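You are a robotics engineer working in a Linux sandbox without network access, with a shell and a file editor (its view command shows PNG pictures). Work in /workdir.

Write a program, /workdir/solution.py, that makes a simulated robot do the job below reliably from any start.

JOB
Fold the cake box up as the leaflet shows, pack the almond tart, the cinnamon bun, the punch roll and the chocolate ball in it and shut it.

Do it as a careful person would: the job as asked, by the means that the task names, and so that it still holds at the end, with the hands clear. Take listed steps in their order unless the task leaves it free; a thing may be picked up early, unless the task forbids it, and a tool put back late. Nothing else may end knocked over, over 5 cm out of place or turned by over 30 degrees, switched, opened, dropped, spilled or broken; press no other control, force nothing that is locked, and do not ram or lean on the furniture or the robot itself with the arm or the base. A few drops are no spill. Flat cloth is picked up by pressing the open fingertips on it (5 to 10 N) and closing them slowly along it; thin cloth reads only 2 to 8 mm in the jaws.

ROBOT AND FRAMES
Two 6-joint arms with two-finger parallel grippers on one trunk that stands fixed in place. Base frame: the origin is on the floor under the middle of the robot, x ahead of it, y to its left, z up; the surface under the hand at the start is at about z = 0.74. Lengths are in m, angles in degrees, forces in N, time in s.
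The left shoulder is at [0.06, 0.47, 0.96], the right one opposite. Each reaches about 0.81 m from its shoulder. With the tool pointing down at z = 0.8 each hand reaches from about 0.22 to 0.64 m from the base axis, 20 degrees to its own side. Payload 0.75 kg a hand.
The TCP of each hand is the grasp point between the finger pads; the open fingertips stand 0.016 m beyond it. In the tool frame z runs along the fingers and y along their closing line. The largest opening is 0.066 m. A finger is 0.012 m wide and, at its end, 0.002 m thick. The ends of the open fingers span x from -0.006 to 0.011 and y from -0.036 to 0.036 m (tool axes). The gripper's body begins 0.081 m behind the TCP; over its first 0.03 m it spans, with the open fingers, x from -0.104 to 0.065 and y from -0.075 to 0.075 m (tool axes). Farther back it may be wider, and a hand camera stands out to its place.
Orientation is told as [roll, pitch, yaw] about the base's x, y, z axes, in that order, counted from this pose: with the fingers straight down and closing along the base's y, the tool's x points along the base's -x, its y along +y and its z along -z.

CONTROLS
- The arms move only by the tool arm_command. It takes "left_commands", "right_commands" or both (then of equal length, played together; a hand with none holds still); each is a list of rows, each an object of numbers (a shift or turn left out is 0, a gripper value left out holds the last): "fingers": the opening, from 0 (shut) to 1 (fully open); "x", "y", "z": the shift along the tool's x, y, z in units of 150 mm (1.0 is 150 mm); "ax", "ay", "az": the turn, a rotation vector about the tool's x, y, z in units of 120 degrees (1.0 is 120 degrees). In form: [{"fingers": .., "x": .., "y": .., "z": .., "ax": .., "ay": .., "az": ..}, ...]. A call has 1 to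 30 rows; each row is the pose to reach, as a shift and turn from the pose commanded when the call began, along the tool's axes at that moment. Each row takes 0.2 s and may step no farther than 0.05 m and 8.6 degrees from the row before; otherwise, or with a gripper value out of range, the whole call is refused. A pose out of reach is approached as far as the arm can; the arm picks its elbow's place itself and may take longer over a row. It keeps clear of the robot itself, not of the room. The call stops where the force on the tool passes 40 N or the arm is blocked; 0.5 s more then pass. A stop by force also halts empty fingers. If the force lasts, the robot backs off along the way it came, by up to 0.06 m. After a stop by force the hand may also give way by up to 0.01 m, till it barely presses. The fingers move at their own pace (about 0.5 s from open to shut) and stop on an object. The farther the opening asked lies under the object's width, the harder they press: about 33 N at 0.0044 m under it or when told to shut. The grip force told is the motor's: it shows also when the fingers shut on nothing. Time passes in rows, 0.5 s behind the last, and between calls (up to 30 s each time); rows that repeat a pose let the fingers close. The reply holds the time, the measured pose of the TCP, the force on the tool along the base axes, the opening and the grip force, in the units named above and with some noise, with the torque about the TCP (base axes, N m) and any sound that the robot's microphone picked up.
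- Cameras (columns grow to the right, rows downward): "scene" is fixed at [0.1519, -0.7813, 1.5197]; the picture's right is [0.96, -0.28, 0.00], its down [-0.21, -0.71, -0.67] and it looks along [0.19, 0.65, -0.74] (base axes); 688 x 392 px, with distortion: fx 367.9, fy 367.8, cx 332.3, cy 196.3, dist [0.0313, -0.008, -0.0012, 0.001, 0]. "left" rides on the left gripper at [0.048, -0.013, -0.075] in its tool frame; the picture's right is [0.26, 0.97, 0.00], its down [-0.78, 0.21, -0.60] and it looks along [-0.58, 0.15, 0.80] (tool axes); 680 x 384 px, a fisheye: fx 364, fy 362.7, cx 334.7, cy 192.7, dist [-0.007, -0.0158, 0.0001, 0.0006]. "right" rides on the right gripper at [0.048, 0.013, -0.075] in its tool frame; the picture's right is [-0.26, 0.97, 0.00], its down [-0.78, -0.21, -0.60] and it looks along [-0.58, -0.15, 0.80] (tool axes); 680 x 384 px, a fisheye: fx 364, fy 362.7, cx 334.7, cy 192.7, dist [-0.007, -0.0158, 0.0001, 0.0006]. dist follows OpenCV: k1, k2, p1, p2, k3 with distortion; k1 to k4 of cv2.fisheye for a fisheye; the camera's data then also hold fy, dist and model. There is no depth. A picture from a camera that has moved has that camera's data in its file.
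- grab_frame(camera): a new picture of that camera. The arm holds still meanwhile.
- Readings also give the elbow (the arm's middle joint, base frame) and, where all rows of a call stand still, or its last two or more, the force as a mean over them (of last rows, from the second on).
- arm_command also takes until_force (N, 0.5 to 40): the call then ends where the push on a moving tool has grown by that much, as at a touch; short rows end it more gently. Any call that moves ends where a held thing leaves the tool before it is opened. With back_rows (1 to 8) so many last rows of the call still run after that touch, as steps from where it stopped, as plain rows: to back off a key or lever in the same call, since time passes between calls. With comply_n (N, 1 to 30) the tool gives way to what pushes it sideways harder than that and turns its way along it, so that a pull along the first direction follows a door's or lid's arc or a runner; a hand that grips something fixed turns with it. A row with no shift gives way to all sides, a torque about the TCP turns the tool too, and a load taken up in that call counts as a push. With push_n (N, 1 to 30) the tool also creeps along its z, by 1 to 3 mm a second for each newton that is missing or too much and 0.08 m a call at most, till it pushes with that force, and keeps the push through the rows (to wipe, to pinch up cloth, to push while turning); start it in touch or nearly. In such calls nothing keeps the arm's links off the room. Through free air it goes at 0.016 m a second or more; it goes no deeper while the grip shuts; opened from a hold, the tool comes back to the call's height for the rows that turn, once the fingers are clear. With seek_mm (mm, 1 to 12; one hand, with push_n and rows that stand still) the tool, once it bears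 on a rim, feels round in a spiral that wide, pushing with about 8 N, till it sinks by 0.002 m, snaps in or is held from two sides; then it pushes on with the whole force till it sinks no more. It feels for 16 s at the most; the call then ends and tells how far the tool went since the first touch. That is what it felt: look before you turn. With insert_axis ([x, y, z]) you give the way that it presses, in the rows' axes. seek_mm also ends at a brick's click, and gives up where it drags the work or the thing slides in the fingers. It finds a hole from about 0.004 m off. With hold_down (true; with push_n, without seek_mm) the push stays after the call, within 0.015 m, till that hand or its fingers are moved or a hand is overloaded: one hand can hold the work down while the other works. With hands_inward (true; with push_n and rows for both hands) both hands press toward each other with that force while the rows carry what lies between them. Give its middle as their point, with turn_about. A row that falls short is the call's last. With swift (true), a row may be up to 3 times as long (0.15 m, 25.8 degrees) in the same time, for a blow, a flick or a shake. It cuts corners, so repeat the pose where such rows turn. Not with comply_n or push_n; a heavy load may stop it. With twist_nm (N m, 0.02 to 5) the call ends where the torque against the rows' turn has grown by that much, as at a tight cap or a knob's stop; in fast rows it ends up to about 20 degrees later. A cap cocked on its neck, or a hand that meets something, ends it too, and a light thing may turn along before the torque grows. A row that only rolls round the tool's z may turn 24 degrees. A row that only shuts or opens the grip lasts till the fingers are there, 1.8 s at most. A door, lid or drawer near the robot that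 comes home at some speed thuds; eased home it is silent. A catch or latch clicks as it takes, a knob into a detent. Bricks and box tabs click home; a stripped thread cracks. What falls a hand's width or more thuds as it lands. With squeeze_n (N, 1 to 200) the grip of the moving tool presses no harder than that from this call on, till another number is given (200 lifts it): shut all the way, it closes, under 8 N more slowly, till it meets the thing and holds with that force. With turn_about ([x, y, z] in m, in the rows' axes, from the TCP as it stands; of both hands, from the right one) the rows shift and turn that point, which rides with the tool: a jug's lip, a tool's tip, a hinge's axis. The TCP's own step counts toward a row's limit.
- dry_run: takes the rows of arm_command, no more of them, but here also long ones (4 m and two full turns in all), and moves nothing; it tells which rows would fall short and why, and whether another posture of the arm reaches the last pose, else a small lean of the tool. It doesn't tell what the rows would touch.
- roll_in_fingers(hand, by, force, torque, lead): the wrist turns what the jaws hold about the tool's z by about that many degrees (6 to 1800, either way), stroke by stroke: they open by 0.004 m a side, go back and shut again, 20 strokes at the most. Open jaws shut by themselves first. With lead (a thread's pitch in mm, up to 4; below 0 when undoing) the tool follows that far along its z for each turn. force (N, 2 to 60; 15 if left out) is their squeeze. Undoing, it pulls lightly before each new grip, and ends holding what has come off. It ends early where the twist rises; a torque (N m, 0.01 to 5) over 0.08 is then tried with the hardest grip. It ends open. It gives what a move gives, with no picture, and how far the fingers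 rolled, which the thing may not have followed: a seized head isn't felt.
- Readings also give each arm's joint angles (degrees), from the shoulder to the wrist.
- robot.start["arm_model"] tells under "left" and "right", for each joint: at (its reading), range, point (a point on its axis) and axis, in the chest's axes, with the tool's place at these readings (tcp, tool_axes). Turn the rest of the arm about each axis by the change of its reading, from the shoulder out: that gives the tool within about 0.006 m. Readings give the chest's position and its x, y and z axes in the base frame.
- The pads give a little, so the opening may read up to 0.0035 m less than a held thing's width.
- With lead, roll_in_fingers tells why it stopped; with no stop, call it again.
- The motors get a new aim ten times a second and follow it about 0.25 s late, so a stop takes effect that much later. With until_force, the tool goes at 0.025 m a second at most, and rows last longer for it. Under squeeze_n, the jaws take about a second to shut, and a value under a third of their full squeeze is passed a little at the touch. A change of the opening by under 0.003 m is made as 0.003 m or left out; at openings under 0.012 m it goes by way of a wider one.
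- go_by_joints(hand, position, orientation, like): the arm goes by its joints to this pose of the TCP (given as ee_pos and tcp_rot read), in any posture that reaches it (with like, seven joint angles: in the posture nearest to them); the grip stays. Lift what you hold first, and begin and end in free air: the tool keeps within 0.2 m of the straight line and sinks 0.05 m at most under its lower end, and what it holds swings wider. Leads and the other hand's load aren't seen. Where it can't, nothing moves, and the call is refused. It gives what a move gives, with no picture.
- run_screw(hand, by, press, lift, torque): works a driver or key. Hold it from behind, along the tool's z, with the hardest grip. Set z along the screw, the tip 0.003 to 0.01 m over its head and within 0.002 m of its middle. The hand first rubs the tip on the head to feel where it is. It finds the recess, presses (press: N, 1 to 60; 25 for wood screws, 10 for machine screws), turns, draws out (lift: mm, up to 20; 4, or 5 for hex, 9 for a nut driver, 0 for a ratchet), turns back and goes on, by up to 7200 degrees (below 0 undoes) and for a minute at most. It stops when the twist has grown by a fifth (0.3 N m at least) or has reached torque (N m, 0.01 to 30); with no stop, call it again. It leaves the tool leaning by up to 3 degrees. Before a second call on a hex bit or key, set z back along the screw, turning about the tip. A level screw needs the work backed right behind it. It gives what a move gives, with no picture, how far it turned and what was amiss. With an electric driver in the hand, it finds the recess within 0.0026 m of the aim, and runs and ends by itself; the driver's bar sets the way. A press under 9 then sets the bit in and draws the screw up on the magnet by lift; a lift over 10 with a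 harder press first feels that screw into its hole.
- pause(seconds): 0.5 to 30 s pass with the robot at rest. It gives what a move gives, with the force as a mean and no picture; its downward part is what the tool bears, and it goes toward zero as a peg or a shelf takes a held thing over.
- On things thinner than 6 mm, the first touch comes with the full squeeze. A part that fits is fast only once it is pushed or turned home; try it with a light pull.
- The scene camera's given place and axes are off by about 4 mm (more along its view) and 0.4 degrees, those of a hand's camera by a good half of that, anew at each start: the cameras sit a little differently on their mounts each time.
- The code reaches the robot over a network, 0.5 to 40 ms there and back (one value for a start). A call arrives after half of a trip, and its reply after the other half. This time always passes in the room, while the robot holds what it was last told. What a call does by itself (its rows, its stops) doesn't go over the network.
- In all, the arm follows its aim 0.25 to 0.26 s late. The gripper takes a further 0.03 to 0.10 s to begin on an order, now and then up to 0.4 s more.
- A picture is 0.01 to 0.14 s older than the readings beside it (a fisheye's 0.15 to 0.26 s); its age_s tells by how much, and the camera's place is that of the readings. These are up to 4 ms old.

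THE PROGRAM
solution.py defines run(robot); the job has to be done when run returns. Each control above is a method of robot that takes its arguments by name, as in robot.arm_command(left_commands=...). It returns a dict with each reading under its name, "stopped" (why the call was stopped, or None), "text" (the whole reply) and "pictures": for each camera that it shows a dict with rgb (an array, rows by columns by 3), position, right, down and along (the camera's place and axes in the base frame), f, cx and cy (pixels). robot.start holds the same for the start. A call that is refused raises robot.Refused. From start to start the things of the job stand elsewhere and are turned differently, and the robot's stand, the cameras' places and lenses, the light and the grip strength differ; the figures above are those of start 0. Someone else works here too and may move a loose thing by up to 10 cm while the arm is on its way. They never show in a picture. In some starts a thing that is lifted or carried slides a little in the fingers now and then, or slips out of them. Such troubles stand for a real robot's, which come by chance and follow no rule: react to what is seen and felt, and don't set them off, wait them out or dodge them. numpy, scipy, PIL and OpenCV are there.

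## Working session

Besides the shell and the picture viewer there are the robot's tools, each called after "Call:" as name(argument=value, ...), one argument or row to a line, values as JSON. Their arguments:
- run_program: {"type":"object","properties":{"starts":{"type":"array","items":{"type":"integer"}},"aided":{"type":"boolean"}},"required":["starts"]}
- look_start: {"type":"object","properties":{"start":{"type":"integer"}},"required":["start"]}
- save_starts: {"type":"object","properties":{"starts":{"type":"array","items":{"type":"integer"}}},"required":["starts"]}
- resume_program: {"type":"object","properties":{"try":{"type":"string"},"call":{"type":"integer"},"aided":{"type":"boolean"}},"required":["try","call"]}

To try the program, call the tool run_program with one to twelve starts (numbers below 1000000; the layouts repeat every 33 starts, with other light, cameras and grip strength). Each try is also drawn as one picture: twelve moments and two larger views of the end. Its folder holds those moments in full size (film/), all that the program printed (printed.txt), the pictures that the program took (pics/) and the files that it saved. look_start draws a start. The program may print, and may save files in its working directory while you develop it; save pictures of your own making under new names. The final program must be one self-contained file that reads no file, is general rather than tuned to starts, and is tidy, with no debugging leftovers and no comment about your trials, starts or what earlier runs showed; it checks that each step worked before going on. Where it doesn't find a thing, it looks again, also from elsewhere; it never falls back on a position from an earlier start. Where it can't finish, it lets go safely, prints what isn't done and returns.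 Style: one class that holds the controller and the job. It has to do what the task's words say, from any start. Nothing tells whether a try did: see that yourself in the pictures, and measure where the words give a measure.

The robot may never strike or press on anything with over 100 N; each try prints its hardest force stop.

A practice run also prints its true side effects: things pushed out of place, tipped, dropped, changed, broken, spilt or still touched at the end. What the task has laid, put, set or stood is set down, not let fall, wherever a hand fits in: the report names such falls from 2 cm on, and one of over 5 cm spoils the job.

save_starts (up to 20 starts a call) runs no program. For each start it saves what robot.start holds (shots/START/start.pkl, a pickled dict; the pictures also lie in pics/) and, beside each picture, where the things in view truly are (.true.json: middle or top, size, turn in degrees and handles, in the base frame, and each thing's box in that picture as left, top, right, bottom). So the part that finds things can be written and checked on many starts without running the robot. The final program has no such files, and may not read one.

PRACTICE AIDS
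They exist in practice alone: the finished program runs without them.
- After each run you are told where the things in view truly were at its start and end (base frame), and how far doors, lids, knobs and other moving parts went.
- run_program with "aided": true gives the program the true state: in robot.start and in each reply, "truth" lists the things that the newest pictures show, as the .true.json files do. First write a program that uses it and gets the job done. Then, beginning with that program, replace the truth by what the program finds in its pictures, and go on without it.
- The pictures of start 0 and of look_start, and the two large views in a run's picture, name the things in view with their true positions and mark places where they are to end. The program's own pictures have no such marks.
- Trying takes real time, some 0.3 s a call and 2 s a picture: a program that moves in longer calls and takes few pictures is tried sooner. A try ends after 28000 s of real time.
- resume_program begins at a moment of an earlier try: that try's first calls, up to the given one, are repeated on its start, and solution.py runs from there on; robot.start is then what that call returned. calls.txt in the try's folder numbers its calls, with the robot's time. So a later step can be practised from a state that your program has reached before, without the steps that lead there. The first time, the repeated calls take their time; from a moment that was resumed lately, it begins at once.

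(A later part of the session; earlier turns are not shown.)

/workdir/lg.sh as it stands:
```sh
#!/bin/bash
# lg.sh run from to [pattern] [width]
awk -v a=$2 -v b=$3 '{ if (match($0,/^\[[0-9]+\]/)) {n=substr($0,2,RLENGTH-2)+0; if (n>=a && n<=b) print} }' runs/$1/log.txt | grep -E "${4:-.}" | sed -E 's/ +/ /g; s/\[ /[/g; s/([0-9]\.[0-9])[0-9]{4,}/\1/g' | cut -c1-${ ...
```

Call:
run_program(
  starts=[162,163,164,156,134,135,155,149,152,154,161,133],
  aided=true,
)

```text
start 162: the program ran to its end; ended at 184 s after 170 calls; force stops 0; side effects: none; picture: runs/102_start162/film.png
truly, at the start (base frame, m): cake box middle [0.333, -0.13, 0.741], turned 138.0 degrees; almond tart middle [0.466, -0.026, 0.754], turned -95.0 degrees; cake box inside top [0.332, -0.131, 0.742], turned 138.0 degrees; cinnamon bun middle [0.573, -0.009, 0.753], turned -43.0 degrees; punch roll middle [0.678, 0.13, 0.752], turned 117.0 degrees; chocolate ball middle [0.542, 0.1, 0.756], turned -70.0 degrees; cake box back wall middle [0.257, -0.214, 0.741], turned to -0.0 degrees (shut 90.0, open 0.0); cake box right side middle [0.252, -0.056, 0.741], turned to -0.0 degrees (shut 90.0, open 0.0); cake box left side middle [0.414, -0.203, 0.741], turned to 0.0 degrees (shut 90.0, open 0.0); cake box front wall middle [0.409, -0.046, 0.741], turned to -0.0 degrees (shut 90.0, open 0.0); cake box right front ear middle [0.328, 0.028, 0.741], turned to -0.0 degrees (shut 90.0, open 0.0); cake box right back ear middle [0.176, -0.14, 0.741], turned to 0.0 degrees (shut 90.0, open 0.0); cake box wall top middle [0.428, -0.025, 0.741], turned to 0.0 degrees (shut 90.0, open 0.0); cake box left back ear middle [0.338, -0.286, 0.741], turned to 0.0 degrees (shut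 90.0, open 0.0); cake box left front ear middle [0.49, -0.118, 0.741], turned to 0.0 degrees (shut 90.0, open 0.0); cake box inner wall middle [0.447, -0.004, 0.741], turned to 0.0 degrees (shut 90.0, open 0.0)
truly, at the end (base frame, m): cake box middle [0.333, -0.13, 0.741], turned 138.0 degrees; almond tart middle [0.466, -0.026, 0.754], turned -95.0 degrees; cake box inside top [0.332, -0.131, 0.742], turned 138.0 degrees; cinnamon bun middle [0.573, -0.009, 0.753], turned -43.0 degrees; punch roll middle [0.688, 0.126, 0.753], turned 118.0 degrees; chocolate ball middle [0.542, 0.1, 0.756], turned -70.0 degrees; cake box left lid wing middle [0.256, -0.365, 0.741], turned to 0.0 degrees (shut 90.0, open 0.0); cake box left back ear middle [0.338, -0.286, 0.741], turned to 0.0 degrees (shut 90.0, open 0.0); cake box lid middle [0.184, -0.295, 0.741], turned to 0.0 degrees (shut 90.0, open 0.0); cake box leaflet middle [0.557, -0.322, 0.873], turned -135.0 degrees; cake box lid flap middle [0.113, -0.373, 0.741], turned to 0.0 degrees (shut 90.0, open 0.0); cake box back wall middle [0.257, -0.214, 0.741], turned to -0.0 degrees (shut 90.0, open 0.0); cake box left side middle [0.414, -0.203, 0.741], turned to 0.0 degrees (shut 90.0, open 0.0); cake box right lid wing middle [0.106, -0.23, 0.741], turned to 0.0 degrees (shut 90.0, open 0.0); cake box right back ear middle [0.176, -0.14, 0.741], turned to 0.0 degrees (shut 90.0, open 0.0)
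truly, parts that move: cake box back wall turns from 90 (shut) to 0 (open) degrees: -0 at the start, -0 to -0 on the way, -0 at the end; cake box right side turns from 90 (shut) to 0 (open) degrees: -0 at the start, -0 to -0 on the way, -0 at the end; cake box left side turns from 90 (shut) to 0 (open) degrees: 0 at the start, 0 to 0 on the way, 0 at the end; cake box front wall turns from 90 (shut) to 0 (open) degrees: -0 at the start, -0 to -0 on the way, -0 at the end; cake box right front ear turns from 90 (shut) to 0 (open) degrees: -0 at the start, -0 to -0 on the way, -0 at the end; cake box right back ear turns from 90 (shut) to 0 (open) degrees: 0 at the start, 0 to 0 on the way, 0 at the end; cake box wall top turns from 90 (shut) to 0 (open) degrees: 0 at the start, 0 to 0 on the way, 0 at the end; cake box left back ear turns from 90 (shut) to 0 (open) degrees: 0 at the start, 0 to 0 on the way, 0 at the end
TROUBLE in make room there is no room for the punch roll within reach call 169

start 163: the program ran to its end; ended at 1552 s after 1162 calls; force stops 0; side effects: none; picture: runs/102_start163/film.png
truly, at the start (base frame, m): cake box middle [0.424, -0.147, 0.741], turned -171.0 degrees; almond tart middle [0.264, 0.127, 0.752], turned -43.0 degrees; cake box inside top [0.424, -0.148, 0.742], turned -171.0 degrees; cinnamon bun middle [0.423, 0.373, 0.753], turned 133.0 degrees; punch roll middle [0.431, 0.156, 0.752], turned 131.0 degrees; chocolate ball middle [0.539, 0.236, 0.756], turned -109.0 degrees; cake box right front ear middle [0.299, -0.051, 0.741], turned to -0.0 degrees (shut 90.0, open 0.0); cake box wall top middle [0.403, -0.007, 0.741], turned to -0.0 degrees (shut 90.0, open 0.0); cake box front wall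 middle [0.407, -0.035, 0.741], turned to -0.0 degrees (shut 90.0, open 0.0); cake box inner wall middle [0.399, 0.02, 0.741], turned to -0.0 degrees (shut 90.0, open 0.0); cake box right side middle [0.315, -0.163, 0.741], turned to -0.0 degrees (shut 90.0, open 0.0); cake box left front ear middle [0.515, -0.018, 0.741], turned to -0.0 degrees (shut 90.0, open 0.0); cake box right back ear middle [0.332, -0.275, 0.741], turned to 0.0 degrees (shut 90.0, open 0.0); cake box left side middle [0.532, -0.131, 0.741], turned to -0.0 degrees (shut 90.0, open 0.0); cake box back wall middle [0.441, -0.259, 0.741], turned to -0.0 degrees (shut 90.0, open 0.0)
truly, at the end (base frame, m): cake box inside top [0.359, 0.01, 0.742], turned -180.0 degrees; cake box wall top middle [0.358, 0.096, 0.793], turned to 85.5 degrees (shut 90.0, open 0.0); cake box front wall middle [0.358, 0.098, 0.767], turned to 89.5 degrees (shut 90.0, open 0.0); cake box lid flap middle [0.358, 0.09, 0.772], turned to 87.8 degrees (shut 90.0, open 0.0); cake box inner wall middle [0.358, 0.093, 0.768], turned to 93.7 degrees (shut 90.0, open 0.0); cake box back wall middle [0.359, -0.077, 0.767], turned to 87.7 degrees (shut 90.0, open 0.0)
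truly, parts that move: cake box right front ear turns from 90 (shut) to 0 (open) degrees: -0 at the start, -20.1 to 157.4 on the way, 89.6 at the end; cake box wall top turns from 90 (shut) to 0 (open) degrees: -0 at the start, -2.7 to 90.4 on the way, 85.5 at the end; cake box front wall turns from 90 (shut) to 0 (open) degrees: -0 at the start, -0.8 to 91.1 on the way, 89.5 at the end; cake box inner wall turns from 90 (shut) to 0 (open) degrees: -0 at the start, -0.1 to 128.7 on the way, 93.7 at the end; cake box right side turns from 90 (shut) to 0 (open) degrees: -0 at the start, -0 to 150.6 on the way, 90.1 at the end; cake box left front ear turns from 90 (shut) to 0 (open) degrees: -0 at the start, -30.2 to 153.9 on the way, 89.6 at the end; cake box right back ear turns from 90 (shut) to 0 (open) degrees: 0 at the start, -20.4 to 172 on the way, 89.5 at the end; cake box left side turns from 90 (shut) to 0 (open) degrees: -0 at the start, -0 to 154.5 on the way, 90.1 at the end

start 164: the program ran to its end; ended at 1503 s after 1092 calls; force stops 0; side effects: none; picture: runs/102_start164/film.png
truly, at the start (base frame, m): cake box middle [0.39, -0.216, 0.741], turned -164.0 degrees; almond tart middle [0.358, 0.042, 0.752], turned 168.0 degrees; cake box inside top [0.39, -0.217, 0.742], turned -164.0 degrees; cinnamon bun middle [0.464, 0.049, 0.753], turned -25.0 degrees; punch roll middle [0.397, 0.278, 0.752], turned -37.0 degrees; chocolate ball middle [0.435, 0.127, 0.756], turned 173.0 degrees; cake box front wall middle [0.359, -0.107, 0.741], turned to 0.0 degrees (shut 90.0, open 0.0); cake box right front ear middle [0.254, -0.136, 0.741], turned to 0.0 degrees (shut 90.0, open 0.0); cake box wall top middle [0.351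, -0.08, 0.741], turned to 0.0 degrees (shut 90.0, open 0.0); cake box inner wall middle [0.343, -0.053, 0.741], turned to 0.0 degrees (shut 90.0, open 0.0); cake box right side middle [0.285, -0.246, 0.741], turned to -0.0 degrees (shut 90.0, open 0.0); cake box left front ear middle [0.464, -0.076, 0.741], turned to -0.0 degrees (shut 90.0, open 0.0); cake box left side middle [0.495, -0.186, 0.741], turned to -0.0 degrees (shut 90.0, open 0.0); cake box back wall middle [0.421, -0.325, 0.741], turned to -0.0 degrees (shut 90.0, open 0.0); cake box right back ear middle [0.316, -0.354, 0.741], turned to 0.0 degrees (shut 90.0, open 0.0); cake box left back ear middle [0.526, -0.294, 0.741], turned to 0.0 degrees (shut 90.0, open 0.0)
truly, at the end (base frame, m): cake box middle [0.35, 0.022, 0.741], turned -179.0 degrees; cake box inside top [0.35, 0.02, 0.742], turned -179.0 degrees; cake box wall top middle [0.349, 0.107, 0.793], turned to 85.9 degrees (shut 90.0, open 0.0); cake box front wall middle [0.349, 0.109, 0.767], turned to 89.5 degrees (shut 90.0, open 0.0); cake box lid flap middle [0.349, 0.1, 0.774], turned to 88.5 degrees (shut 90.0, open 0.0); cake box right back ear middle [0.296, -0.064, 0.767], turned to 89.5 degrees (shut 90.0, open 0.0); cake box back wall middle [0.352, -0.067, 0.767], turned to 87.6 degrees (shut 90.0, open 0.0)
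truly, parts that move: cake box front wall turns from 90 (shut) to 0 (open) degrees: 0 at the start, -0.1 to 90.5 on the way, 89.5 at the end; cake box right front ear turns from 90 (shut) to 0 (open) degrees: 0 at the start, -26 to 158.1 on the way, 89.6 at the end; cake box wall top turns from 90 (shut) to 0 (open) degrees: 0 at the start, -2.7 to 90.1 on the way, 85.9 at the end; cake box inner wall turns from 90 (shut) to 0 (open) degrees: 0 at the start, -0.1 to 127.8 on the way, 93.2 at the end; cake box right side turns from 90 (shut) to 0 (open) degrees: -0 at the start, -0 to 153.1 on the way, 89.2 at the end; cake box left front ear turns from 90 (shut) to 0 (open) degrees: -0 at the start, -35.2 to 157.7 on the way, 89.6 at the end; cake box left side turns from 90 (shut) to 0 (open) degrees: -0 at the start, -0 to 156.2 on the way, 89.3 at the end; cake box back wall turns from 90 (shut) to 0 (open) degrees: -0 at the start, -2.7 to 90.5 on the way, 87.6 at the end

start 156: the program ran to its end; ended at 537 s after 498 calls; force stops 1, the hardest at 40 N; side effects: none; picture: runs/102_start156/film.png
truly, at the start (base frame, m): cake box middle [0.452, -0.161, 0.741], turned 175.0 degrees; almond tart middle [0.332, 0.276, 0.752], turned 85.0 degrees; cake box inside top [0.452, -0.162, 0.742], turned 175.0 degrees; cinnamon bun middle [0.475, 0.135, 0.753], turned 3.0 degrees; punch roll middle [0.357, 0.163, 0.752], turned 149.0 degrees; chocolate ball middle [0.412, 0.229, 0.756], turned 78.0 degrees; cake box right front ear middle [0.354, -0.037, 0.741], turned to -0.0 degrees (shut 90.0, open 0.0); cake box right side middle [0.343, -0.151, 0.741], turned to -0.0 degrees (shut 90.0, open 0.0); cake box inner wall middle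 [0.467, 0.008, 0.741], turned to -0.0 degrees (shut 90.0, open 0.0); cake box front wall middle [0.462, -0.048, 0.741], turned to -0.0 degrees (shut 90.0, open 0.0); cake box wall top middle [0.465, -0.02, 0.741], turned to -0.0 degrees (shut 90.0, open 0.0); cake box right back ear middle [0.333, -0.263, 0.741], turned to 0.0 degrees (shut 90.0, open 0.0); cake box back wall middle [0.442, -0.273, 0.741], turned to -0.0 degrees (shut 90.0, open 0.0); cake box left front ear middle [0.571, -0.057, 0.741], turned to -0.0 degrees (shut 90.0, open 0.0); cake box left side middle [0.561, -0.171, 0.741], turned to -0.0 degrees (shut 90.0, open 0.0)
truly, at the end (base frame, m): cake box middle [0.352, -0.23, 0.744], turned 178.0 degrees; almond tart middle [0.332, 0.276, 0.752], turned 85.0 degrees; cake box inside top [0.352, -0.231, 0.745], turned 178.0 degrees; cinnamon bun middle [0.481, 0.186, 0.753], turned 3.0 degrees; punch roll middle [0.348, 0.188, 0.753], turned 150.0 degrees; chocolate ball middle [0.412, 0.229, 0.756], turned 78.0 degrees; cake box right back ear middle [0.241, -0.339, 0.757], turned to 0.2 degrees (shut 90.0, open 0.0); cake box back wall middle [0.349, -0.343, 0.745], turned to -4.7 degrees (shut 90.0, open 0.0); cake box lid middle [0.345, -0.453, 0.742], turned to 2.9 degrees (shut 90.0, open 0.0); cake box right lid wing middle [0.244, -0.453, 0.742], turned to -2.9 degrees (shut 90.0, open 0.0); cake box right side middle [0.245, -0.226, 0.754], turned to 20.9 degrees (shut 90.0, open 0.0); cake box left lid wing middle [0.445, -0.46, 0.742], turned to 0.5 degrees (shut 90.0, open 0.0); cake box left back ear middle [0.458, -0.346, 0.746], turned to -0.1 degrees (shut 90.0, open 0.0); cake box lid flap middle [0.341, -0.558, 0.742], turned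 to 0.8 degrees (shut 90.0, open 0.0); cake box left side middle [0.462, -0.234, 0.743], turned to 0.9 degrees (shut 90.0, open 0.0); cake box right front ear middle [0.249, -0.112, 0.752], turned to 0.8 degrees (shut 90.0, open 0.0)
truly, parts that move: cake box right front ear turns from 90 (shut) to 0 (open) degrees: -0 at the start, -0 to 0.8 on the way, 0.8 at the end; cake box right side turns from 90 (shut) to 0 (open) degrees: -0 at the start, -0 to 42.9 on the way, 20.9 at the end; cake box inner wall turns from 90 (shut) to 0 (open) degrees: -0 at the start, -0 to 0.5 on the way, 0.5 at the end; cake box front wall turns from 90 (shut) to 0 (open) degrees: -0 at the start, -0 to 1.5 on the way, 1.4 at the end; cake box wall top turns from 90 (shut) to 0 (open) degrees: -0 at the start, -0 to 0.5 on the way, 0.5 at the end; cake box right back ear turns from 90 (shut) to 0 (open) degrees: 0 at the start, 0 to 0.2 on the way, 0.2 at the end; cake box back wall turns from 90 (shut) to 0 (open) degrees: -0 at the start, -55.4 to -0 on the way, -4.7 at the end; cake box left front ear turns from 90 (shut) to 0 (open) degrees: -0 at the start, -0 to 1.4 on the way, 1.3 at the end
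TROUBLE in right side up the side+ does not come up call 496

start 134: the program ran to its end; ended at 1948 s after 1447 calls; force stops 0; side effects: none; picture: runs/102_start134/film.png
truly, at the start (base frame, m): cake box middle [0.383, -0.293, 0.741], turned 131.0 degrees; almond tart middle [0.511, -0.059, 0.752], turned -165.0 degrees; cake box inside top [0.383, -0.293, 0.742], turned 131.0 degrees; cinnamon bun middle [0.345, 0.038, 0.753], turned -76.0 degrees; punch roll middle [0.334, -0.075, 0.752], turned 93.0 degrees; chocolate ball middle [0.645, -0.131, 0.756], turned -16.0 degrees; cake box right side middle [0.311, -0.21, 0.741], turned to -0.0 degrees (shut 90.0, open 0.0); cake box right front ear middle [0.397, -0.135, 0.741], turned to -0.0 degrees (shut 90.0, open 0.0); cake box front wall middle [0.469, -0.218, 0.741], turned to -0.0 degrees (shut 90.0, open 0.0); cake box back wall middle [0.298, -0.367, 0.741], turned to -0.0 degrees (shut 90.0, open 0.0); cake box right back ear middle [0.227, -0.284, 0.741], turned to 0.0 degrees (shut 90.0, open 0.0); cake box wall top middle [0.49, -0.2, 0.741], turned to -0.0 degrees (shut 90.0, open 0.0); cake box left side middle [0.456, -0.375, 0.741], turned to -0.0 degrees (shut 90.0, open 0.0); cake box inner wall middle [0.511, -0.181, 0.741], turned to -0.0 degrees (shut 90.0, open 0.0); cake box leaflet middle [0.525, -0.481, 0.873], turned -136.0 degrees; cake box left front ear middle [0.541, -0.3, 0.741], turned to -0.0 degrees (shut 90.0, open 0.0)
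truly, at the end (base frame, m): cake box inside top [0.397, 0.02, 0.742], turned 154.0 degrees; cake box leaflet middle [0.525, -0.481, 0.873], turned -136.0 degrees; cake box wall top middle [0.435, 0.097, 0.793], turned to 85.4 degrees (shut 90.0, open 0.0); cake box lid flap middle [0.432, 0.092, 0.775], turned to 88.6 degrees (shut 90.0, open 0.0); cake box front wall middle [0.436, 0.099, 0.767], turned to 89.5 degrees (shut 90.0, open 0.0); cake box right lid wing middle [0.326, 0.054, 0.774], turned to 92.4 degrees (shut 90.0, open 0.0); cake box right side middle [0.322, 0.057, 0.767], turned to 89.1 degrees (shut 90.0, open 0.0); cake box back wall middle [0.359, -0.059, 0.767], turned to 87.6 degrees (shut 90.0, open 0.0)
truly, parts that move: cake box right side turns from 90 (shut) to 0 (open) degrees: -0 at the start, -0 to 154.8 on the way, 89.1 at the end; cake box right front ear turns from 90 (shut) to 0 (open) degrees: -0 at the start, -30.8 to 153.9 on the way, 89.6 at the end; cake box front wall turns from 90 (shut) to 0 (open) degrees: -0 at the start, -0 to 90.6 on the way, 89.5 at the end; cake box back wall turns from 90 (shut) to 0 (open) degrees: -0 at the start, -2.9 to 90.5 on the way, 87.6 at the end; cake box right back ear turns from 90 (shut) to 0 (open) degrees: 0 at the start, -31.1 to 172 on the way, 89.5 at the end; cake box wall top turns from 90 (shut) to 0 (open) degrees: -0 at the start, -2.4 to 89.8 on the way, 85.4 at the end; cake box left side turns from 90 (shut) to 0 (open) degrees: -0 at the start, -0 to 155.2 on the way, 90.7 at the end; cake box inner wall turns from 90 (shut) to 0 (open) degrees: -0 at the start, -0 to 139.5 on the way, 93.8 at the end

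start 135: the program ran to its end; ended at 1672 s after 1228 calls; force stops 0; side effects: none; picture: runs/102_start135/film.png
truly, at the start (base frame, m): cake box middle [0.319, -0.183, 0.741], turned 137.0 degrees; almond tart middle [0.658, -0.099, 0.752], turned -138.0 degrees; cake box inside top [0.318, -0.183, 0.742], turned 137.0 degrees; cinnamon bun middle [0.52, -0.003, 0.753], turned 117.0 degrees; punch roll middle [0.492, 0.069, 0.752], turned -145.0 degrees; chocolate ball middle [0.556, -0.103, 0.756], turned -136.0 degrees; cake box left side middle [0.399, -0.257, 0.741], turned to -0.0 degrees (shut 90.0, open 0.0); cake box front wall middle [0.396, -0.1, 0.741], turned to -0.0 degrees (shut 90.0, open 0.0); cake box left front ear middle [0.476, -0.174, 0.741], turned to -0.0 degrees (shut 90.0, open 0.0); cake box right front ear middle [0.317, -0.025, 0.741], turned to -0.0 degrees (shut 90.0, open 0.0); cake box wall top middle [0.415, -0.079, 0.741], turned to -0.0 degrees (shut 90.0, open 0.0); cake box back wall middle [0.241, -0.265, 0.741], turned to -0.0 degrees (shut 90.0, open 0.0); cake box left back ear middle [0.322, -0.339, 0.741], turned to 0.0 degrees (shut 90.0, open 0.0); cake box inner wall middle [0.434, -0.059, 0.741], turned to -0.0 degrees (shut 90.0, open 0.0); cake box right side middle [0.239, -0.108, 0.741], turned to -0.0 degrees (shut 90.0, open 0.0); cake box right back ear middle [0.162, -0.19, 0.741], turned to 0.0 degrees (shut 90.0, open 0.0)
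truly, at the end (base frame, m): cake box inside top [0.4, 0.014, 0.742], turned 152.0 degrees; cake box leaflet middle [0.493, -0.472, 0.873], turned -126.0 degrees; cake box wall top middle [0.44, 0.091, 0.793], turned to 86.8 degrees (shut 90.0, open 0.0); cake box front wall middle [0.442, 0.093, 0.767], turned to 89.5 degrees (shut 90.0, open 0.0); cake box lid flap middle [0.438, 0.085, 0.772], turned to 87.7 degrees (shut 90.0, open 0.0); cake box inner wall middle [0.439, 0.088, 0.768], turned to 92.4 degrees (shut 90.0, open 0.0); cake box back wall middle [0.36, -0.063, 0.767], turned to 87.7 degrees (shut 90.0, open 0.0); cake box right lid wing middle [0.33, 0.051, 0.773], turned to 90.9 degrees (shut 90.0, open 0.0)
truly, parts that move: cake box left side turns from 90 (shut) to 0 (open) degrees: -0 at the start, -0 to 151.1 on the way, 89.7 at the end; cake box front wall turns from 90 (shut) to 0 (open) degrees: -0 at the start, -0.1 to 90.5 on the way, 89.5 at the end; cake box left front ear turns from 90 (shut) to 0 (open) degrees: -0 at the start, -21.6 to 155.8 on the way, 89.6 at the end; cake box right front ear turns from 90 (shut) to 0 (open) degrees: -0 at the start, -36 to 153 on the way, 89.6 at the end; cake box wall top turns from 90 (shut) to 0 (open) degrees: -0 at the start, -0 to 89.5 on the way, 86.8 at the end; cake box back wall turns from 90 (shut) to 0 (open) degrees: -0 at the start, -2.9 to 90.5 on the way, 87.7 at the end; cake box left back ear turns from 90 (shut) to 0 (open) degrees: 0 at the start, -22 to 172 on the way, 89.5 at the end; cake box inner wall turns from 90 (shut) to 0 (open) degrees: -0 at the start, -0 to 128.7 on the way, 92.4 at the end

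start 155: the program ran to its end; ended at 1594 s after 1170 calls; force stops 0; side effects: none; picture: runs/102_start155/film.png
truly, at the start (base frame, m): cake box middle [0.309, -0.1, 0.741], turned 127.0 degrees; almond tart middle [0.516, 0.062, 0.752], turned 40.0 degrees; cake box inside top [0.308, -0.101, 0.742], turned 127.0 degrees; cinnamon bun middle [0.685, 0.146, 0.753], turned -47.0 degrees; punch roll middle [0.557, 0.194, 0.752], turned -79.0 degrees; chocolate ball middle [0.599, 0.107, 0.756], turned 108.0 degrees; cake box front wall middle [0.4, -0.033, 0.741], turned to -0.0 degrees (shut 90.0, open 0.0); cake box wall top middle [0.423, -0.016, 0.741], turned to -0.0 degrees (shut 90.0, open 0.0); cake box right side middle [0.244, -0.013, 0.741], turned to -0.0 degrees (shut 90.0, open 0.0); cake box left side middle [0.375, -0.188, 0.741], turned to -0.0 degrees (shut 90.0, open 0.0); cake box right front ear middle [0.336, 0.055, 0.741], turned to -0.0 degrees (shut 90.0, open 0.0); cake box inner wall middle [0.445, 0.001, 0.741], turned to -0.0 degrees (shut 90.0, open 0.0); cake box left front ear middle [0.466, -0.12, 0.741], turned to -0.0 degrees (shut 90.0, open 0.0); cake box back wall middle [0.219, -0.168, 0.741], turned to -0.0 degrees (shut 90.0, open 0.0); cake box right back ear middle [0.154, -0.08, 0.741], turned to 0.0 degrees (shut 90.0, open 0.0); cake box left back ear middle [0.284, -0.255, 0.741], turned to 0.0 degrees (shut 90.0, open 0.0)
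truly, at the end (base frame, m): cake box inside top [0.399, 0.014, 0.742], turned 153.0 degrees; cake box leaflet middle [0.556, -0.344, 0.873], turned -145.0 degrees; cake box wall top middle [0.438, 0.091, 0.793], turned to 85.8 degrees (shut 90.0, open 0.0); cake box back wall middle [0.36, -0.063, 0.767], turned to 87.7 degrees (shut 90.0, open 0.0); cake box front wall middle [0.439, 0.093, 0.767], turned to 89.5 degrees (shut 90.0, open 0.0); cake box lid flap middle [0.435, 0.085, 0.772], turned to 87.9 degrees (shut 90.0, open 0.0); cake box inner wall middle [0.437, 0.089, 0.768], turned to 93.4 degrees (shut 90.0, open 0.0); cake box right lid wing middle [0.327, 0.05, 0.773], turned to 90.3 degrees (shut 90.0, open 0.0); cake box right side middle [0.325, 0.053, 0.767], turned to 89.2 degrees (shut 90.0, open 0.0)
truly, parts that move: cake box front wall turns from 90 (shut) to 0 (open) degrees: -0 at the start, -0.1 to 90.5 on the way, 89.5 at the end; cake box wall top turns from 90 (shut) to 0 (open) degrees: -0 at the start, -2.5 to 88.6 on the way, 85.8 at the end; cake box right side turns from 90 (shut) to 0 (open) degrees: -0 at the start, -0 to 153.1 on the way, 89.2 at the end; cake box left side turns from 90 (shut) to 0 (open) degrees: -0 at the start, -0 to 153 on the way, 90.4 at the end; cake box right front ear turns from 90 (shut) to 0 (open) degrees: -0 at the start, -26.6 to 161.1 on the way, 89.6 at the end; cake box inner wall turns from 90 (shut) to 0 (open) degrees: -0 at the start, -0 to 134.8 on the way, 93.4 at the end; cake box left front ear turns from 90 (shut) to 0 (open) degrees: -0 at the start, -26.8 to 152.8 on the way, 89.6 at the end; cake box back wall turns from 90 (shut) to 0 (open) degrees: -0 at the start, -3 to 90.5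 on the way, 87.7 at the end

start 149: the program ran to its end; ended at 1509 s after 1120 calls; force stops 0; side effects: none; picture: runs/102_start149/film.png
truly, at the start (base frame, m): cake box middle [0.354, -0.069, 0.741], turned 173.0 degrees; almond tart middle [0.548, 0.231, 0.752], turned -107.0 degrees; cake box inside top [0.354, -0.071, 0.742], turned 173.0 degrees; cinnamon bun middle [0.376, 0.225, 0.753], turned -144.0 degrees; punch roll middle [0.269, 0.269, 0.752], turned -73.0 degrees; chocolate ball middle [0.336, 0.418, 0.756], turned 31.0 degrees; cake box right side middle [0.245, -0.056, 0.741], turned to -0.0 degrees (shut 90.0, open 0.0); cake box right front ear middle [0.259, 0.057, 0.741], turned to -0.0 degrees (shut 90.0, open 0.0); cake box front wall middle [0.368, 0.043, 0.741], turned to -0.0 degrees (shut 90.0, open 0.0); cake box wall top middle [0.371, 0.071, 0.741], turned to -0.0 degrees (shut 90.0, open 0.0); cake box inner wall middle [0.374, 0.099, 0.741], turned to -0.0 degrees (shut 90.0, open 0.0); cake box right back ear middle [0.232, -0.168, 0.741], turned to 0.0 degrees (shut 90.0, open 0.0); cake box back wall middle [0.34, -0.182, 0.741], turned to -0.0 degrees (shut 90.0, open 0.0); cake box left side middle [0.463, -0.083, 0.741], turned to -0.0 degrees (shut 90.0, open 0.0); cake box left front ear middle [0.476, 0.031, 0.741], turned to -0.0 degrees (shut 90.0, open 0.0); cake box left back ear middle [0.449, -0.194, 0.741], turned to 0.0 degrees (shut 90.0, open 0.0)
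truly, at the end (base frame, m): cake box middle [0.351, 0.022, 0.741], turned -179.0 degrees; cake box inside top [0.351, 0.021, 0.742], turned -179.0 degrees; cake box wall top middle [0.35, 0.107, 0.793], turned to 84.4 degrees (shut 90.0, open 0.0); cake box front wall middle [0.35, 0.109, 0.767], turned to 89.5 degrees (shut 90.0, open 0.0); cake box lid flap middle [0.35, 0.101, 0.773], turned to 88.1 degrees (shut 90.0, open 0.0); cake box inner wall middle [0.35, 0.104, 0.768], turned to 94.7 degrees (shut 90.0, open 0.0); cake box right back ear middle [0.296, -0.064, 0.767], turned to 89.5 degrees (shut 90.0, open 0.0); cake box back wall middle [0.352, -0.066, 0.767], turned to 87.7 degrees (shut 90.0, open 0.0)
truly, parts that move: cake box right side turns from 90 (shut) to 0 (open) degrees: -0 at the start, -0 to 152.6 on the way, 89.6 at the end; cake box right front ear turns from 90 (shut) to 0 (open) degrees: -0 at the start, -24.7 to 156.9 on the way, 89.6 at the end; cake box front wall turns from 90 (shut) to 0 (open) degrees: -0 at the start, -0.1 to 91.2 on the way, 89.5 at the end; cake box wall top turns from 90 (shut) to 0 (open) degrees: -0 at the start, -2.6 to 88.7 on the way, 84.4 at the end; cake box inner wall turns from 90 (shut) to 0 (open) degrees: -0 at the start, -0.1 to 127.3 on the way, 94.7 at the end; cake box right back ear turns from 90 (shut) to 0 (open) degrees: 0 at the start, -25 to 172 on the way, 89.5 at the end; cake box back wall turns from 90 (shut) to 0 (open) degrees: -0 at the start, -2.3 to 90.5 on the way, 87.7 at the end; cake box left side turns from 90 (shut) to 0 (open) degrees: -0 at the start, -0 to 155.4 on the way, 89.6 at the end

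start 152: the program ran to its end; ended at 1650 s after 1218 calls; force stops 0; side effects: none; picture: runs/102_start152/film.png
truly, at the start (base frame, m): cake box middle [0.43, -0.219, 0.741], turned 167.0 degrees; almond tart middle [0.482, 0.017, 0.752], turned 172.0 degrees; cake box inside top [0.43, -0.22, 0.742], turned 167.0 degrees; cinnamon bun middle [0.424, 0.098, 0.753], turned 174.0 degrees; punch roll middle [0.332, 0.146, 0.752], turned 18.0 degrees; chocolate ball middle [0.518, 0.099, 0.756], turned 171.0 degrees; cake box right side middle [0.324, -0.194, 0.741], turned to -0.0 degrees (shut 90.0, open 0.0); cake box inner wall middle [0.469, -0.054, 0.741], turned to -0.0 degrees (shut 90.0, open 0.0); cake box right front ear middle [0.35, -0.083, 0.741], turned to -0.0 degrees (shut 90.0, open 0.0); cake box wall top middle [0.463, -0.081, 0.741], turned to -0.0 degrees (shut 90.0, open 0.0); cake box right back ear middle [0.298, -0.303, 0.741], turned to 0.0 degrees (shut 90.0, open 0.0); cake box front wall middle [0.456, -0.108, 0.741], turned to -0.0 degrees (shut 90.0, open 0.0); cake box back wall middle [0.405, -0.329, 0.741], turned to -0.0 degrees (shut 90.0, open 0.0); cake box left side middle [0.537, -0.244, 0.741], turned to -0.0 degrees (shut 90.0, open 0.0); cake box right lid wing middle [0.281, -0.416, 0.741], turned to 0.0 degrees (shut 90.0, open 0.0); cake box left front ear middle [0.563, -0.133, 0.741], turned to -0.0 degrees (shut 90.0, open 0.0)
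truly, at the end (base frame, m): cake box inside top [0.351, 0.012, 0.742], turned -178.0 degrees; cake box wall top middle [0.348, 0.098, 0.793], turned to 84.1 degrees (shut 90.0, open 0.0); cake box front wall middle [0.348, 0.1, 0.767], turned to 89.5 degrees (shut 90.0, open 0.0); cake box lid flap middle [0.348, 0.091, 0.773], turned to 88.0 degrees (shut 90.0, open 0.0); cake box inner wall middle [0.348, 0.095, 0.768], turned to 95.0 degrees (shut 90.0, open 0.0); cake box right back ear middle [0.298, -0.074, 0.767], turned to 89.5 degrees (shut 90.0, open 0.0); cake box back wall middle [0.354, -0.075, 0.767], turned to 87.7 degrees (shut 90.0, open 0.0)
truly, parts that move: cake box right side turns from 90 (shut) to 0 (open) degrees: -0 at the start, -0 to 160.3 on the way, 89.7 at the end; cake box inner wall turns from 90 (shut) to 0 (open) degrees: -0 at the start, -0.1 to 126.9 on the way, 95 at the end; cake box right front ear turns from 90 (shut) to 0 (open) degrees: -0 at the start, -50.3 to 158.9 on the way, 89.6 at the end; cake box wall top turns from 90 (shut) to 0 (open) degrees: -0 at the start, -2.7 to 88.8 on the way, 84.1 at the end; cake box right back ear turns from 90 (shut) to 0 (open) degrees: 0 at the start, -50.8 to 172 on the way, 89.5 at the end; cake box front wall turns from 90 (shut) to 0 (open) degrees: -0 at the start, -0.1 to 90.5 on the way, 89.5 at the end; cake box back wall turns from 90 (shut) to 0 (open) degrees: -0 at the start, -1.9 to 90.5 on the way, 87.7 at the end; cake box left side turns from 90 (shut) to 0 (open) degrees: -0 at the start, -0 to 155.3 on the way, 89.7 at the end

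start 154: the program ran to its end; ended at 1463 s after 1110 calls; force stops 0; side effects: none; picture: runs/102_start154/film.png
truly, at the start (base frame, m): cake box middle [0.339, -0.139, 0.741], turned 178.0 degrees; almond tart middle [0.408, 0.21, 0.752], turned 45.0 degrees; cake box inside top [0.339, -0.141, 0.742], turned 178.0 degrees; cinnamon bun middle [0.392, 0.116, 0.753], turned 1.0 degrees; punch roll middle [0.548, 0.107, 0.752], turned -37.0 degrees; chocolate ball middle [0.317, 0.177, 0.756], turned -91.0 degrees; cake box inner wall middle [0.345, 0.03, 0.741], turned to -0.0 degrees (shut 90.0, open 0.0); cake box wall top middle [0.344, 0.002, 0.741], turned to -0.0 degrees (shut 90.0, open 0.0); cake box right side middle [0.229, -0.135, 0.741], turned to -0.0 degrees (shut 90.0, open 0.0); cake box front wall middle [0.343, -0.026, 0.741], turned to -0.0 degrees (shut 90.0, open 0.0); cake box left side middle [0.448, -0.143, 0.741], turned to -0.0 degrees (shut 90.0, open 0.0); cake box back wall middle [0.335, -0.252, 0.741], turned to -0.0 degrees (shut 90.0, open 0.0); cake box left front ear middle [0.452, -0.029, 0.741], turned to -0.0 degrees (shut 90.0, open 0.0); cake box right front ear middle [0.234, -0.022, 0.741], turned to -0.0 degrees (shut 90.0, open 0.0); cake box right back ear middle [0.226, -0.248, 0.741], turned to 0.0 degrees (shut 90.0, open 0.0); cake box left back ear middle [0.444, -0.256, 0.741], turned to 0.0 degrees (shut 90.0, open 0.0)
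truly, at the end (base frame, m): cake box inside top [0.357, 0.016, 0.742], turned -179.0 degrees; cake box wall top middle [0.356, 0.102, 0.793], turned to 83.8 degrees (shut 90.0, open 0.0); cake box front wall middle [0.356, 0.104, 0.767], turned to 89.5 degrees (shut 90.0, open 0.0); cake box lid flap middle [0.356, 0.096, 0.773], turned to 88.1 degrees (shut 90.0, open 0.0); cake box inner wall middle [0.356, 0.099, 0.768], turned to 95.3 degrees (shut 90.0, open 0.0); cake box back wall middle [0.358, -0.071, 0.767], turned to 87.7 degrees (shut 90.0, open 0.0)
truly, parts that move: cake box inner wall turns from 90 (shut) to 0 (open) degrees: -0 at the start, -0 to 124 on the way, 95.3 at the end; cake box wall top turns from 90 (shut) to 0 (open) degrees: -0 at the start, -0 to 89 on the way, 83.8 at the end; cake box right side turns from 90 (shut) to 0 (open) degrees: -0 at the start, -0 to 149.7 on the way, 89.7 at the end; cake box front wall turns from 90 (shut) to 0 (open) degrees: -0 at the start, -0.1 to 91.1 on the way, 89.5 at the end; cake box left side turns from 90 (shut) to 0 (open) degrees: -0 at the start, -0 to 154.2 on the way, 89.1 at the end; cake box back wall turns from 90 (shut) to 0 (open) degrees: -0 at the start, -1.8 to 90.5 on the way, 87.7 at the end; cake box left front ear turns from 90 (shut) to 0 (open) degrees: -0 at the start, -28.7 to 154.7 on the way, 89.6 at the end; cake box right front ear turns from 90 (shut) to 0 (open) degrees: -0 at the start, -17 to 156 on the way, 89.6 at the end

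start 161: the program ran to its end; ended at 1525 s after 1111 calls; force stops 0; side effects: none; picture: runs/102_start161/film.png
truly, at the start (base frame, m): cake box middle [0.393, -0.247, 0.741], turned -138.0 degrees; almond tart middle [0.36, 0.287, 0.752], turned 19.0 degrees; cake box inside top [0.394, -0.248, 0.742], turned -138.0 degrees; cinnamon bun middle [0.499, 0.107, 0.753], turned -168.0 degrees; punch roll middle [0.389, 0.065, 0.752], turned 123.0 degrees; chocolate ball middle [0.328, 0.191, 0.756], turned -5.0 degrees; cake box inner wall middle [0.28, -0.12, 0.741], turned to -0.0 degrees (shut 90.0, open 0.0); cake box wall top middle [0.298, -0.141, 0.741], turned to -0.0 degrees (shut 90.0, open 0.0); cake box front wall middle [0.317, -0.162, 0.741], turned to -0.0 degrees (shut 90.0, open 0.0); cake box right front ear middle [0.236, -0.235, 0.741], turned to -0.0 degrees (shut 90.0, open 0.0); cake box left front ear middle [0.398, -0.089, 0.741], turned to -0.0 degrees (shut 90.0, open 0.0); cake box right side middle [0.312, -0.32, 0.741], turned to -0.0 degrees (shut 90.0, open 0.0); cake box left side middle [0.475, -0.173, 0.741], turned to -0.0 degrees (shut 90.0, open 0.0); cake box back wall middle [0.469, -0.331, 0.741], turned to -0.0 degrees (shut 90.0, open 0.0)
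truly, at the end (base frame, m): cake box middle [0.361, 0.017, 0.741], turned -180.0 degrees; cake box inside top [0.361, 0.015, 0.742], turned -180.0 degrees; cake box wall top middle [0.361, 0.102, 0.793], turned to 84.5 degrees (shut 90.0, open 0.0); cake box front wall middle [0.361, 0.104, 0.767], turned to 89.5 degrees (shut 90.0, open 0.0); cake box lid flap middle [0.361, 0.095, 0.773], turned to 88.2 degrees (shut 90.0, open 0.0); cake box inner wall middle [0.361, 0.099, 0.768], turned to 94.7 degrees (shut 90.0, open 0.0); cake box right back ear middle [0.305, -0.068, 0.767], turned to 89.5 degrees (shut 90.0, open 0.0); cake box back wall middle [0.361, -0.072, 0.767], turned to 87.7 degrees (shut 90.0, open 0.0)
truly, parts that move: cake box inner wall turns from 90 (shut) to 0 (open) degrees: -0 at the start, -0 to 128.2 on the way, 94.7 at the end; cake box wall top turns from 90 (shut) to 0 (open) degrees: -0 at the start, -2.6 to 89.4 on the way, 84.5 at the end; cake box front wall turns from 90 (shut) to 0 (open) degrees: -0 at the start, -0.1 to 90.6 on the way, 89.5 at the end; cake box right front ear turns from 90 (shut) to 0 (open) degrees: -0 at the start, -37.8 to 157.8 on the way, 89.6 at the end; cake box left front ear turns from 90 (shut) to 0 (open) degrees: -0 at the start, -27 to 157.5 on the way, 89.6 at the end; cake box right side turns from 90 (shut) to 0 (open) degrees: -0 at the start, -0 to 156.8 on the way, 89.3 at the end; cake box left side turns from 90 (shut) to 0 (open) degrees: -0 at the start, -0 to 153.3 on the way, 89.1 at the end; cake box back wall turns from 90 (shut) to 0 (open) degrees: -0 at the start, -2.7 to 90.5 on the way, 87.7 at the end

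start 133: the program ran to its end; ended at 1495 s after 1119 calls; force stops 0; side effects: none; picture: runs/102_start133/film.png
truly, at the start (base frame, m): cake box middle [0.372, -0.16, 0.741], turned 165.0 degrees; almond tart middle [0.313, 0.148, 0.752], turned -101.0 degrees; cake box inside top [0.371, -0.161, 0.742], turned 165.0 degrees; cinnamon bun middle [0.334, 0.273, 0.753], turned 152.0 degrees; punch roll middle [0.368, 0.356, 0.752], turned 142.0 degrees; chocolate ball middle [0.455, 0.121, 0.756], turned 96.0 degrees; cake box front wall middle [0.402, -0.05, 0.741], turned to -0.0 degrees (shut 90.0, open 0.0); cake box right front ear middle [0.297, -0.02, 0.741], turned to -0.0 degrees (shut 90.0, open 0.0); cake box right side middle [0.266, -0.13, 0.741], turned to -0.0 degrees (shut 90.0, open 0.0); cake box wall top middle [0.409, -0.023, 0.741], turned to -0.0 degrees (shut 90.0, open 0.0); cake box inner wall middle [0.417, 0.004, 0.741], turned to -0.0 degrees (shut 90.0, open 0.0); cake box left front ear middle [0.507, -0.079, 0.741], turned to -0.0 degrees (shut 90.0, open 0.0); cake box left side middle [0.477, -0.189, 0.741], turned to -0.0 degrees (shut 90.0, open 0.0); cake box back wall middle [0.341, -0.269, 0.741], turned to -0.0 degrees (shut 90.0, open 0.0); cake box right back ear middle [0.236, -0.239, 0.741], turned to 0.0 degrees (shut 90.0, open 0.0); cake box left back ear middle [0.447, -0.297, 0.741], turned to 0.0 degrees (shut 90.0, open 0.0)
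truly, at the end (base frame, m): cake box inside top [0.353, 0.021, 0.742], turned -180.0 degrees; cake box wall top middle [0.352, 0.107, 0.793], turned to 84.2 degrees (shut 90.0, open 0.0); cake box front wall middle [0.352, 0.109, 0.767], turned to 89.5 degrees (shut 90.0, open 0.0); cake box lid flap middle [0.352, 0.101, 0.773], turned to 88.0 degrees (shut 90.0, open 0.0); cake box inner wall middle [0.352, 0.104, 0.768], turned to 95.0 degrees (shut 90.0, open 0.0); cake box back wall middle [0.353, -0.066, 0.767], turned to 87.7 degrees (shut 90.0, open 0.0)
truly, parts that move: cake box front wall turns from 90 (shut) to 0 (open) degrees: -0 at the start, -0.1 to 90.7 on the way, 89.5 at the end; cake box right front ear turns from 90 (shut) to 0 (open) degrees: -0 at the start, -20.7 to 158.5 on the way, 89.6 at the end; cake box right side turns from 90 (shut) to 0 (open) degrees: -0 at the start, -0 to 150.8 on the way, 90.6 at the end; cake box wall top turns from 90 (shut) to 0 (open) degrees: -0 at the start, -2.6 to 88.9 on the way, 84.2 at the end; cake box inner wall turns from 90 (shut) to 0 (open) degrees: -0 at the start, -0.3 to 126.7 on the way, 95 at the end; cake box left front ear turns from 90 (shut) to 0 (open) degrees: -0 at the start, -21.3 to 158.2 on the way, 89.6 at the end; cake box left side turns from 90 (shut) to 0 (open) degrees: -0 at the start, -0 to 151.1 on the way, 89.4 at the end; cake box back wall turns from 90 (shut) to 0 (open) degrees: -0 at the start, -3.1 to 90.5 on the way, 87.7 at the end
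```

```bash
cd /workdir && ./lg.sh 102_start162 36 80 . 200; echo; ./lg.sh 102_start156 95 260 . 170 | grep -vE "closed|squeeze" | head -60
```

```text
[50] scan {'almon': (0.71, array([470.4, -27.6, -88.3])), 'cinna': (0.85, array([576.7, -13.2, 0. ])), 'punch': (0.67, array([680.6, 125.2, -60.6])), 'choco': (0.72, array([547.7, 98.3, 0. ]))}
[50] layout -91.9
[54] pastry punch roll left 0.83 [681.3 125.5 -62.9] err [3.3 -4.5 -179.9] 0
[54] aside punch roll left [681.3 125.5] [520. 210.] [0.5 -0.5 -0.7] 35.0
[58] pastry punch roll left 0.75 [680.2 127.7 -63.7] err [2.2 -2.3 -180.7] 0
[61] gripped: tips [-94.3 -412. 9.5] [-90.3 -438.4 24.9] op 30.8 g 1.3 F [-10. -0. 2.] | box [333.1 -129.7 137.9] 0 
[62] gripped: tips [-94.4 -412.1 9.5] [-90.3 -438.4 24.9] op 30.8 g 1.3 F [-10. -1. 2.] | box [333.1 -129.7 137.9] 0 
[63] gripped: tips [-89.9 -418.2 16.5] [-87.5 -434. 25.7] op 18.4 g 1.3 F [0. -0. 1.] | box [333.1 -129.7 137.9] 0 
[64] gripped: tips [-89.9 -418.2 16.6] [-87.5 -434. 25.8] op 18.4 g 1.4 F [1. -1. 1.] | box [333.1 -129.7 137.9] 0 
[65] carrying: tips [-86. -425.2 49.7] [-86. -425.2 49.7] op 0.0 g 6.7 F [-14. -0. -6.] | box [333.1 -129.7 137.9] 0 
[71] pastry punch roll left 0.71 [691.7 121.5 -61.9] err [3.7 -4.5 -179.9] 0
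[71] RETRY there is no room for the punch roll within reach
[75] see right 0.91 box [337.4 -131.7 138. ] err [4.4 -1.9 -0. ] {} 
[76] seek 0.5 [336. -134. 138.]
[76] see scene 1.00 box [337.3 -132.1 138. ] err [4.2 -2.4 -0. ] {} 
[79] see right 0.97 box [337.1 -132. 137.9] err [4.1 -2.3 -0. ] {} 

[97] pastry chocolate ball left 0.76 [407. 238.2 0. ] err [-5. 9.2 -78. ] 0
[101] see right 0.95 box [451.8 -155.2 175. ] err [-0.2 5.3 0.3] {} 
[105] dragged: tips [3.9 -32.2 2.7] [7.6 33.6 2.7] op 65.9 g 0.1 F [-8. -4. 5.] | box [392.6 -201.9 178.3] 0 
[110] see right 0.92 box [391.3 -197.4 178.7] err [-0.5 4.6 0.2] {} 
[113] see right 0.97 box [393.2 -197.6 178.5] err [1.3 4.4 0.1] {'side+': (-1, 0)} 
[116] see right 0.91 box [392.7 -197.4 178.6] err [0.8 4.6 0. ] {} 
[124] side+ down: in (-7.2, 2.8) out (58.0, 1.3) op 65.2 g 0.0 F 1,28 | 0.0
[127] side+ rolled: in (-7.1, 3.2) out (48.5, 16.8) op 57.2 g 6.2 F 8,31 | 17.7
[128] side+ rolled: in (-7.4, 3.3) out (43.1, 28.0) op 56.2 g 5.3 F 11,26 | 31.5
[129] side+ rolled: in (-7.3, 3.6) out (37.2, 36.2) op 55.1 g 5.4 F 11,24 | 42.9
[130] STOP stopped in row 3 (right hand): the force on the tool passed its limit at 40 N (the readings are from after the stop); the commanded pose is now the me: tips [1
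[135] see right 0.11 box [393.6 -192.7 176.5] err [45.4 57.1 -1.5] {'side+': (55, 22)} [-286.0, -286.0, -286.0, -206.0, -204.0, -212.0, -218.0]
[138] see right 0.00 box [388.2 -197.3 178.6] err [50.9 -67.2 -89.5] {'side+': (72, 22)} [-276.0, -276.0, -272.0, -268.0, -270.0, -264.0, -244.7]
[138] seek 0.2 [318.2 -69.3 136.6]
[138] see right 0.01 box [303.2 -90. 136.8] err [-34.1 40.1 -131.3] {'side+': (12, 22)} [-364.0, -362.0, -362.0, -362.0, -364.0, -364.0, -366.0]
[141] see right 0.02 box [378.4 -211. 173.6] err [93.6 39. 37.5] {'back': (0, -55), 'side+': (70, 22)} [-432.0, -416.0, -416.0, -416.0, -424.0, -376.7, -338.8]
[141] seek 0.3 [516.2 -261.3 214.6]
[141] see right 0.06 box [561.8 -262.4 219.1] err [276.9 -12.3 83.1] {'back': (0, -55), 'side+': (48, 22)} [-314.0, -302.0, -294.0, -298.0, -292.0, -308.0, -378.0]
[144] see right 0.76 box [351.8 -223.5 177.5] err [-1.1 4.7 -0.5] {'back': (0, -6), 'side+': (20, 21)} [132.0, 142.0, 136.0, 116.0, 94.0, 58.0, -16.0]
[151] STOP out of reach, approached as far as the arm can: row 3 (row 3: the arm would meet the robot's body; short by 0.004 m and 0.0 degrees): tips [140. -6. 6.8] [74.1
[156] see right 0.79 box [354. -225.3 178.6] err [1.2 3.3 0.4] {'back': (0, -5), 'lid': (0, 3), 'side+': (20, 21)} [72.0, 90.0, 98.0, 48.0, 8.0, -22.0, -13.2]
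[163] STOP out of reach, approached as far as the arm can: row 3 (row 3: the arm would meet the robot's body; short by 0.004 m and 0.0 degrees): tips [137.9 -2.2 6.3] [72
[168] see right 0.77 box [353.6 -226. 178.3] err [0.7 3. 0.3] {'back': (0, -5), 'lid': (0, 3), 'side+': (20, 21)} [84.0, 108.0, 108.0, 112.0, 56.0, 0.0, 15.6]
[175] STOP out of reach, approached as far as the arm can: row 2 (row 2: the arm would meet the robot's body; short by 0.004 m and 0.0 degrees): tips [139.1 -2.1 7.5] [73
[180] see right 0.84 box [353.9 -225.9 178.4] err [1. 3.1 0.5] {'back': (0, -5), 'lid': (0, 3), 'side+': (18, 21)} [140.0, 112.0, 130.0, 136.0, 124.0, 10.0, 95.6]
[187] STOP out of reach, approached as far as the arm can: row 2 (row 2: the arm would meet the robot's body; short by 0.004 m and 1.0 degrees): tips [138.3 -2.1 7.2] [72
[192] see right 0.85 box [353.4 -226.4 178.4] err [0.5 2.6 0.4] {'back': (0, -5), 'lid': (0, 3), 'side+': (20, 21)} [142.0, 132.0, 140.0, 124.0, 148.0, 20.0, 28.0]
[199] STOP out of reach, approached as far as the arm can: row 3 (row 3: the arm would meet the robot's body; short by 0.004 m and 0.0 degrees): tips [140.3 0.1 5.6] [74.
[204] see right 0.85 box [353.1 -227. 178.5] err [0.2 2. 0.5] {'back': (0, -5), 'lid': (0, 3), 'side+': (22, 21)} [152.0, 172.0, 170.0, 180.0, 186.0, 50.0, 60.8]
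[211] STOP out of reach, approached as far as the arm can: row 3 (row 3: the arm would meet the robot's body; short by 0.004 m and 0.0 degrees): tips [139.3 -2.4 6.9] [73
[216] see right 0.87 box [353.2 -226.2 178.4] err [0.2 2.9 0.4] {'back': (0, -5), 'lid': (0, 3), 'side+': (21, 21)} [162.0, 174.0, 178.0, 174.0, 182.0, 64.0, 66.0]
[223] STOP out of reach, approached as far as the arm can: row 3 (row 3: the arm would meet the robot's body; short by 0.004 m and 0.0 degrees): tips [139.7 -1.9 6.2] [73
[228] see right 0.83 box [353.3 -226.7 178.4] err [0.5 2.3 0.4] {'back': (0, -5), 'lid': (0, 3), 'side+': (21, 21)} [154.0, 170.0, 170.0, 168.0, 172.0, 44.0, 44.0]
[235] STOP out of reach, approached as far as the arm can: row 2 (row 2: the arm would meet the robot's body; short by 0.004 m and 0.0 degrees): tips [139.5 -0.1 6.8] [73
[240] see right 0.85 box [353. -226.7 178.4] err [0.2 2.3 0.5] {'back': (0, -5), 'lid': (0, 3), 'side+': (21, 21)} [158.0, 174.0, 188.0, 176.0, 170.0, 48.0, 48.0]
[247] STOP out of reach, approached as far as the arm can: row 2 (row 2: the arm would meet the robot's body; short by 0.005 m and 1.0 degrees): tips [138.6 -1.4 7.3] [72
[248] RETRY the side+ does not come up
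[253] see right 0.89 box [354.1 -225.5 177.8] err [1.3 3.5 -0.2] {'back': (0, -5)} 
[256] see right 0.87 box [353.3 -226.3 178.5] err [0.4 2.7 0.5] {'back': (0, -5), 'side+': (21, 21)} 
```

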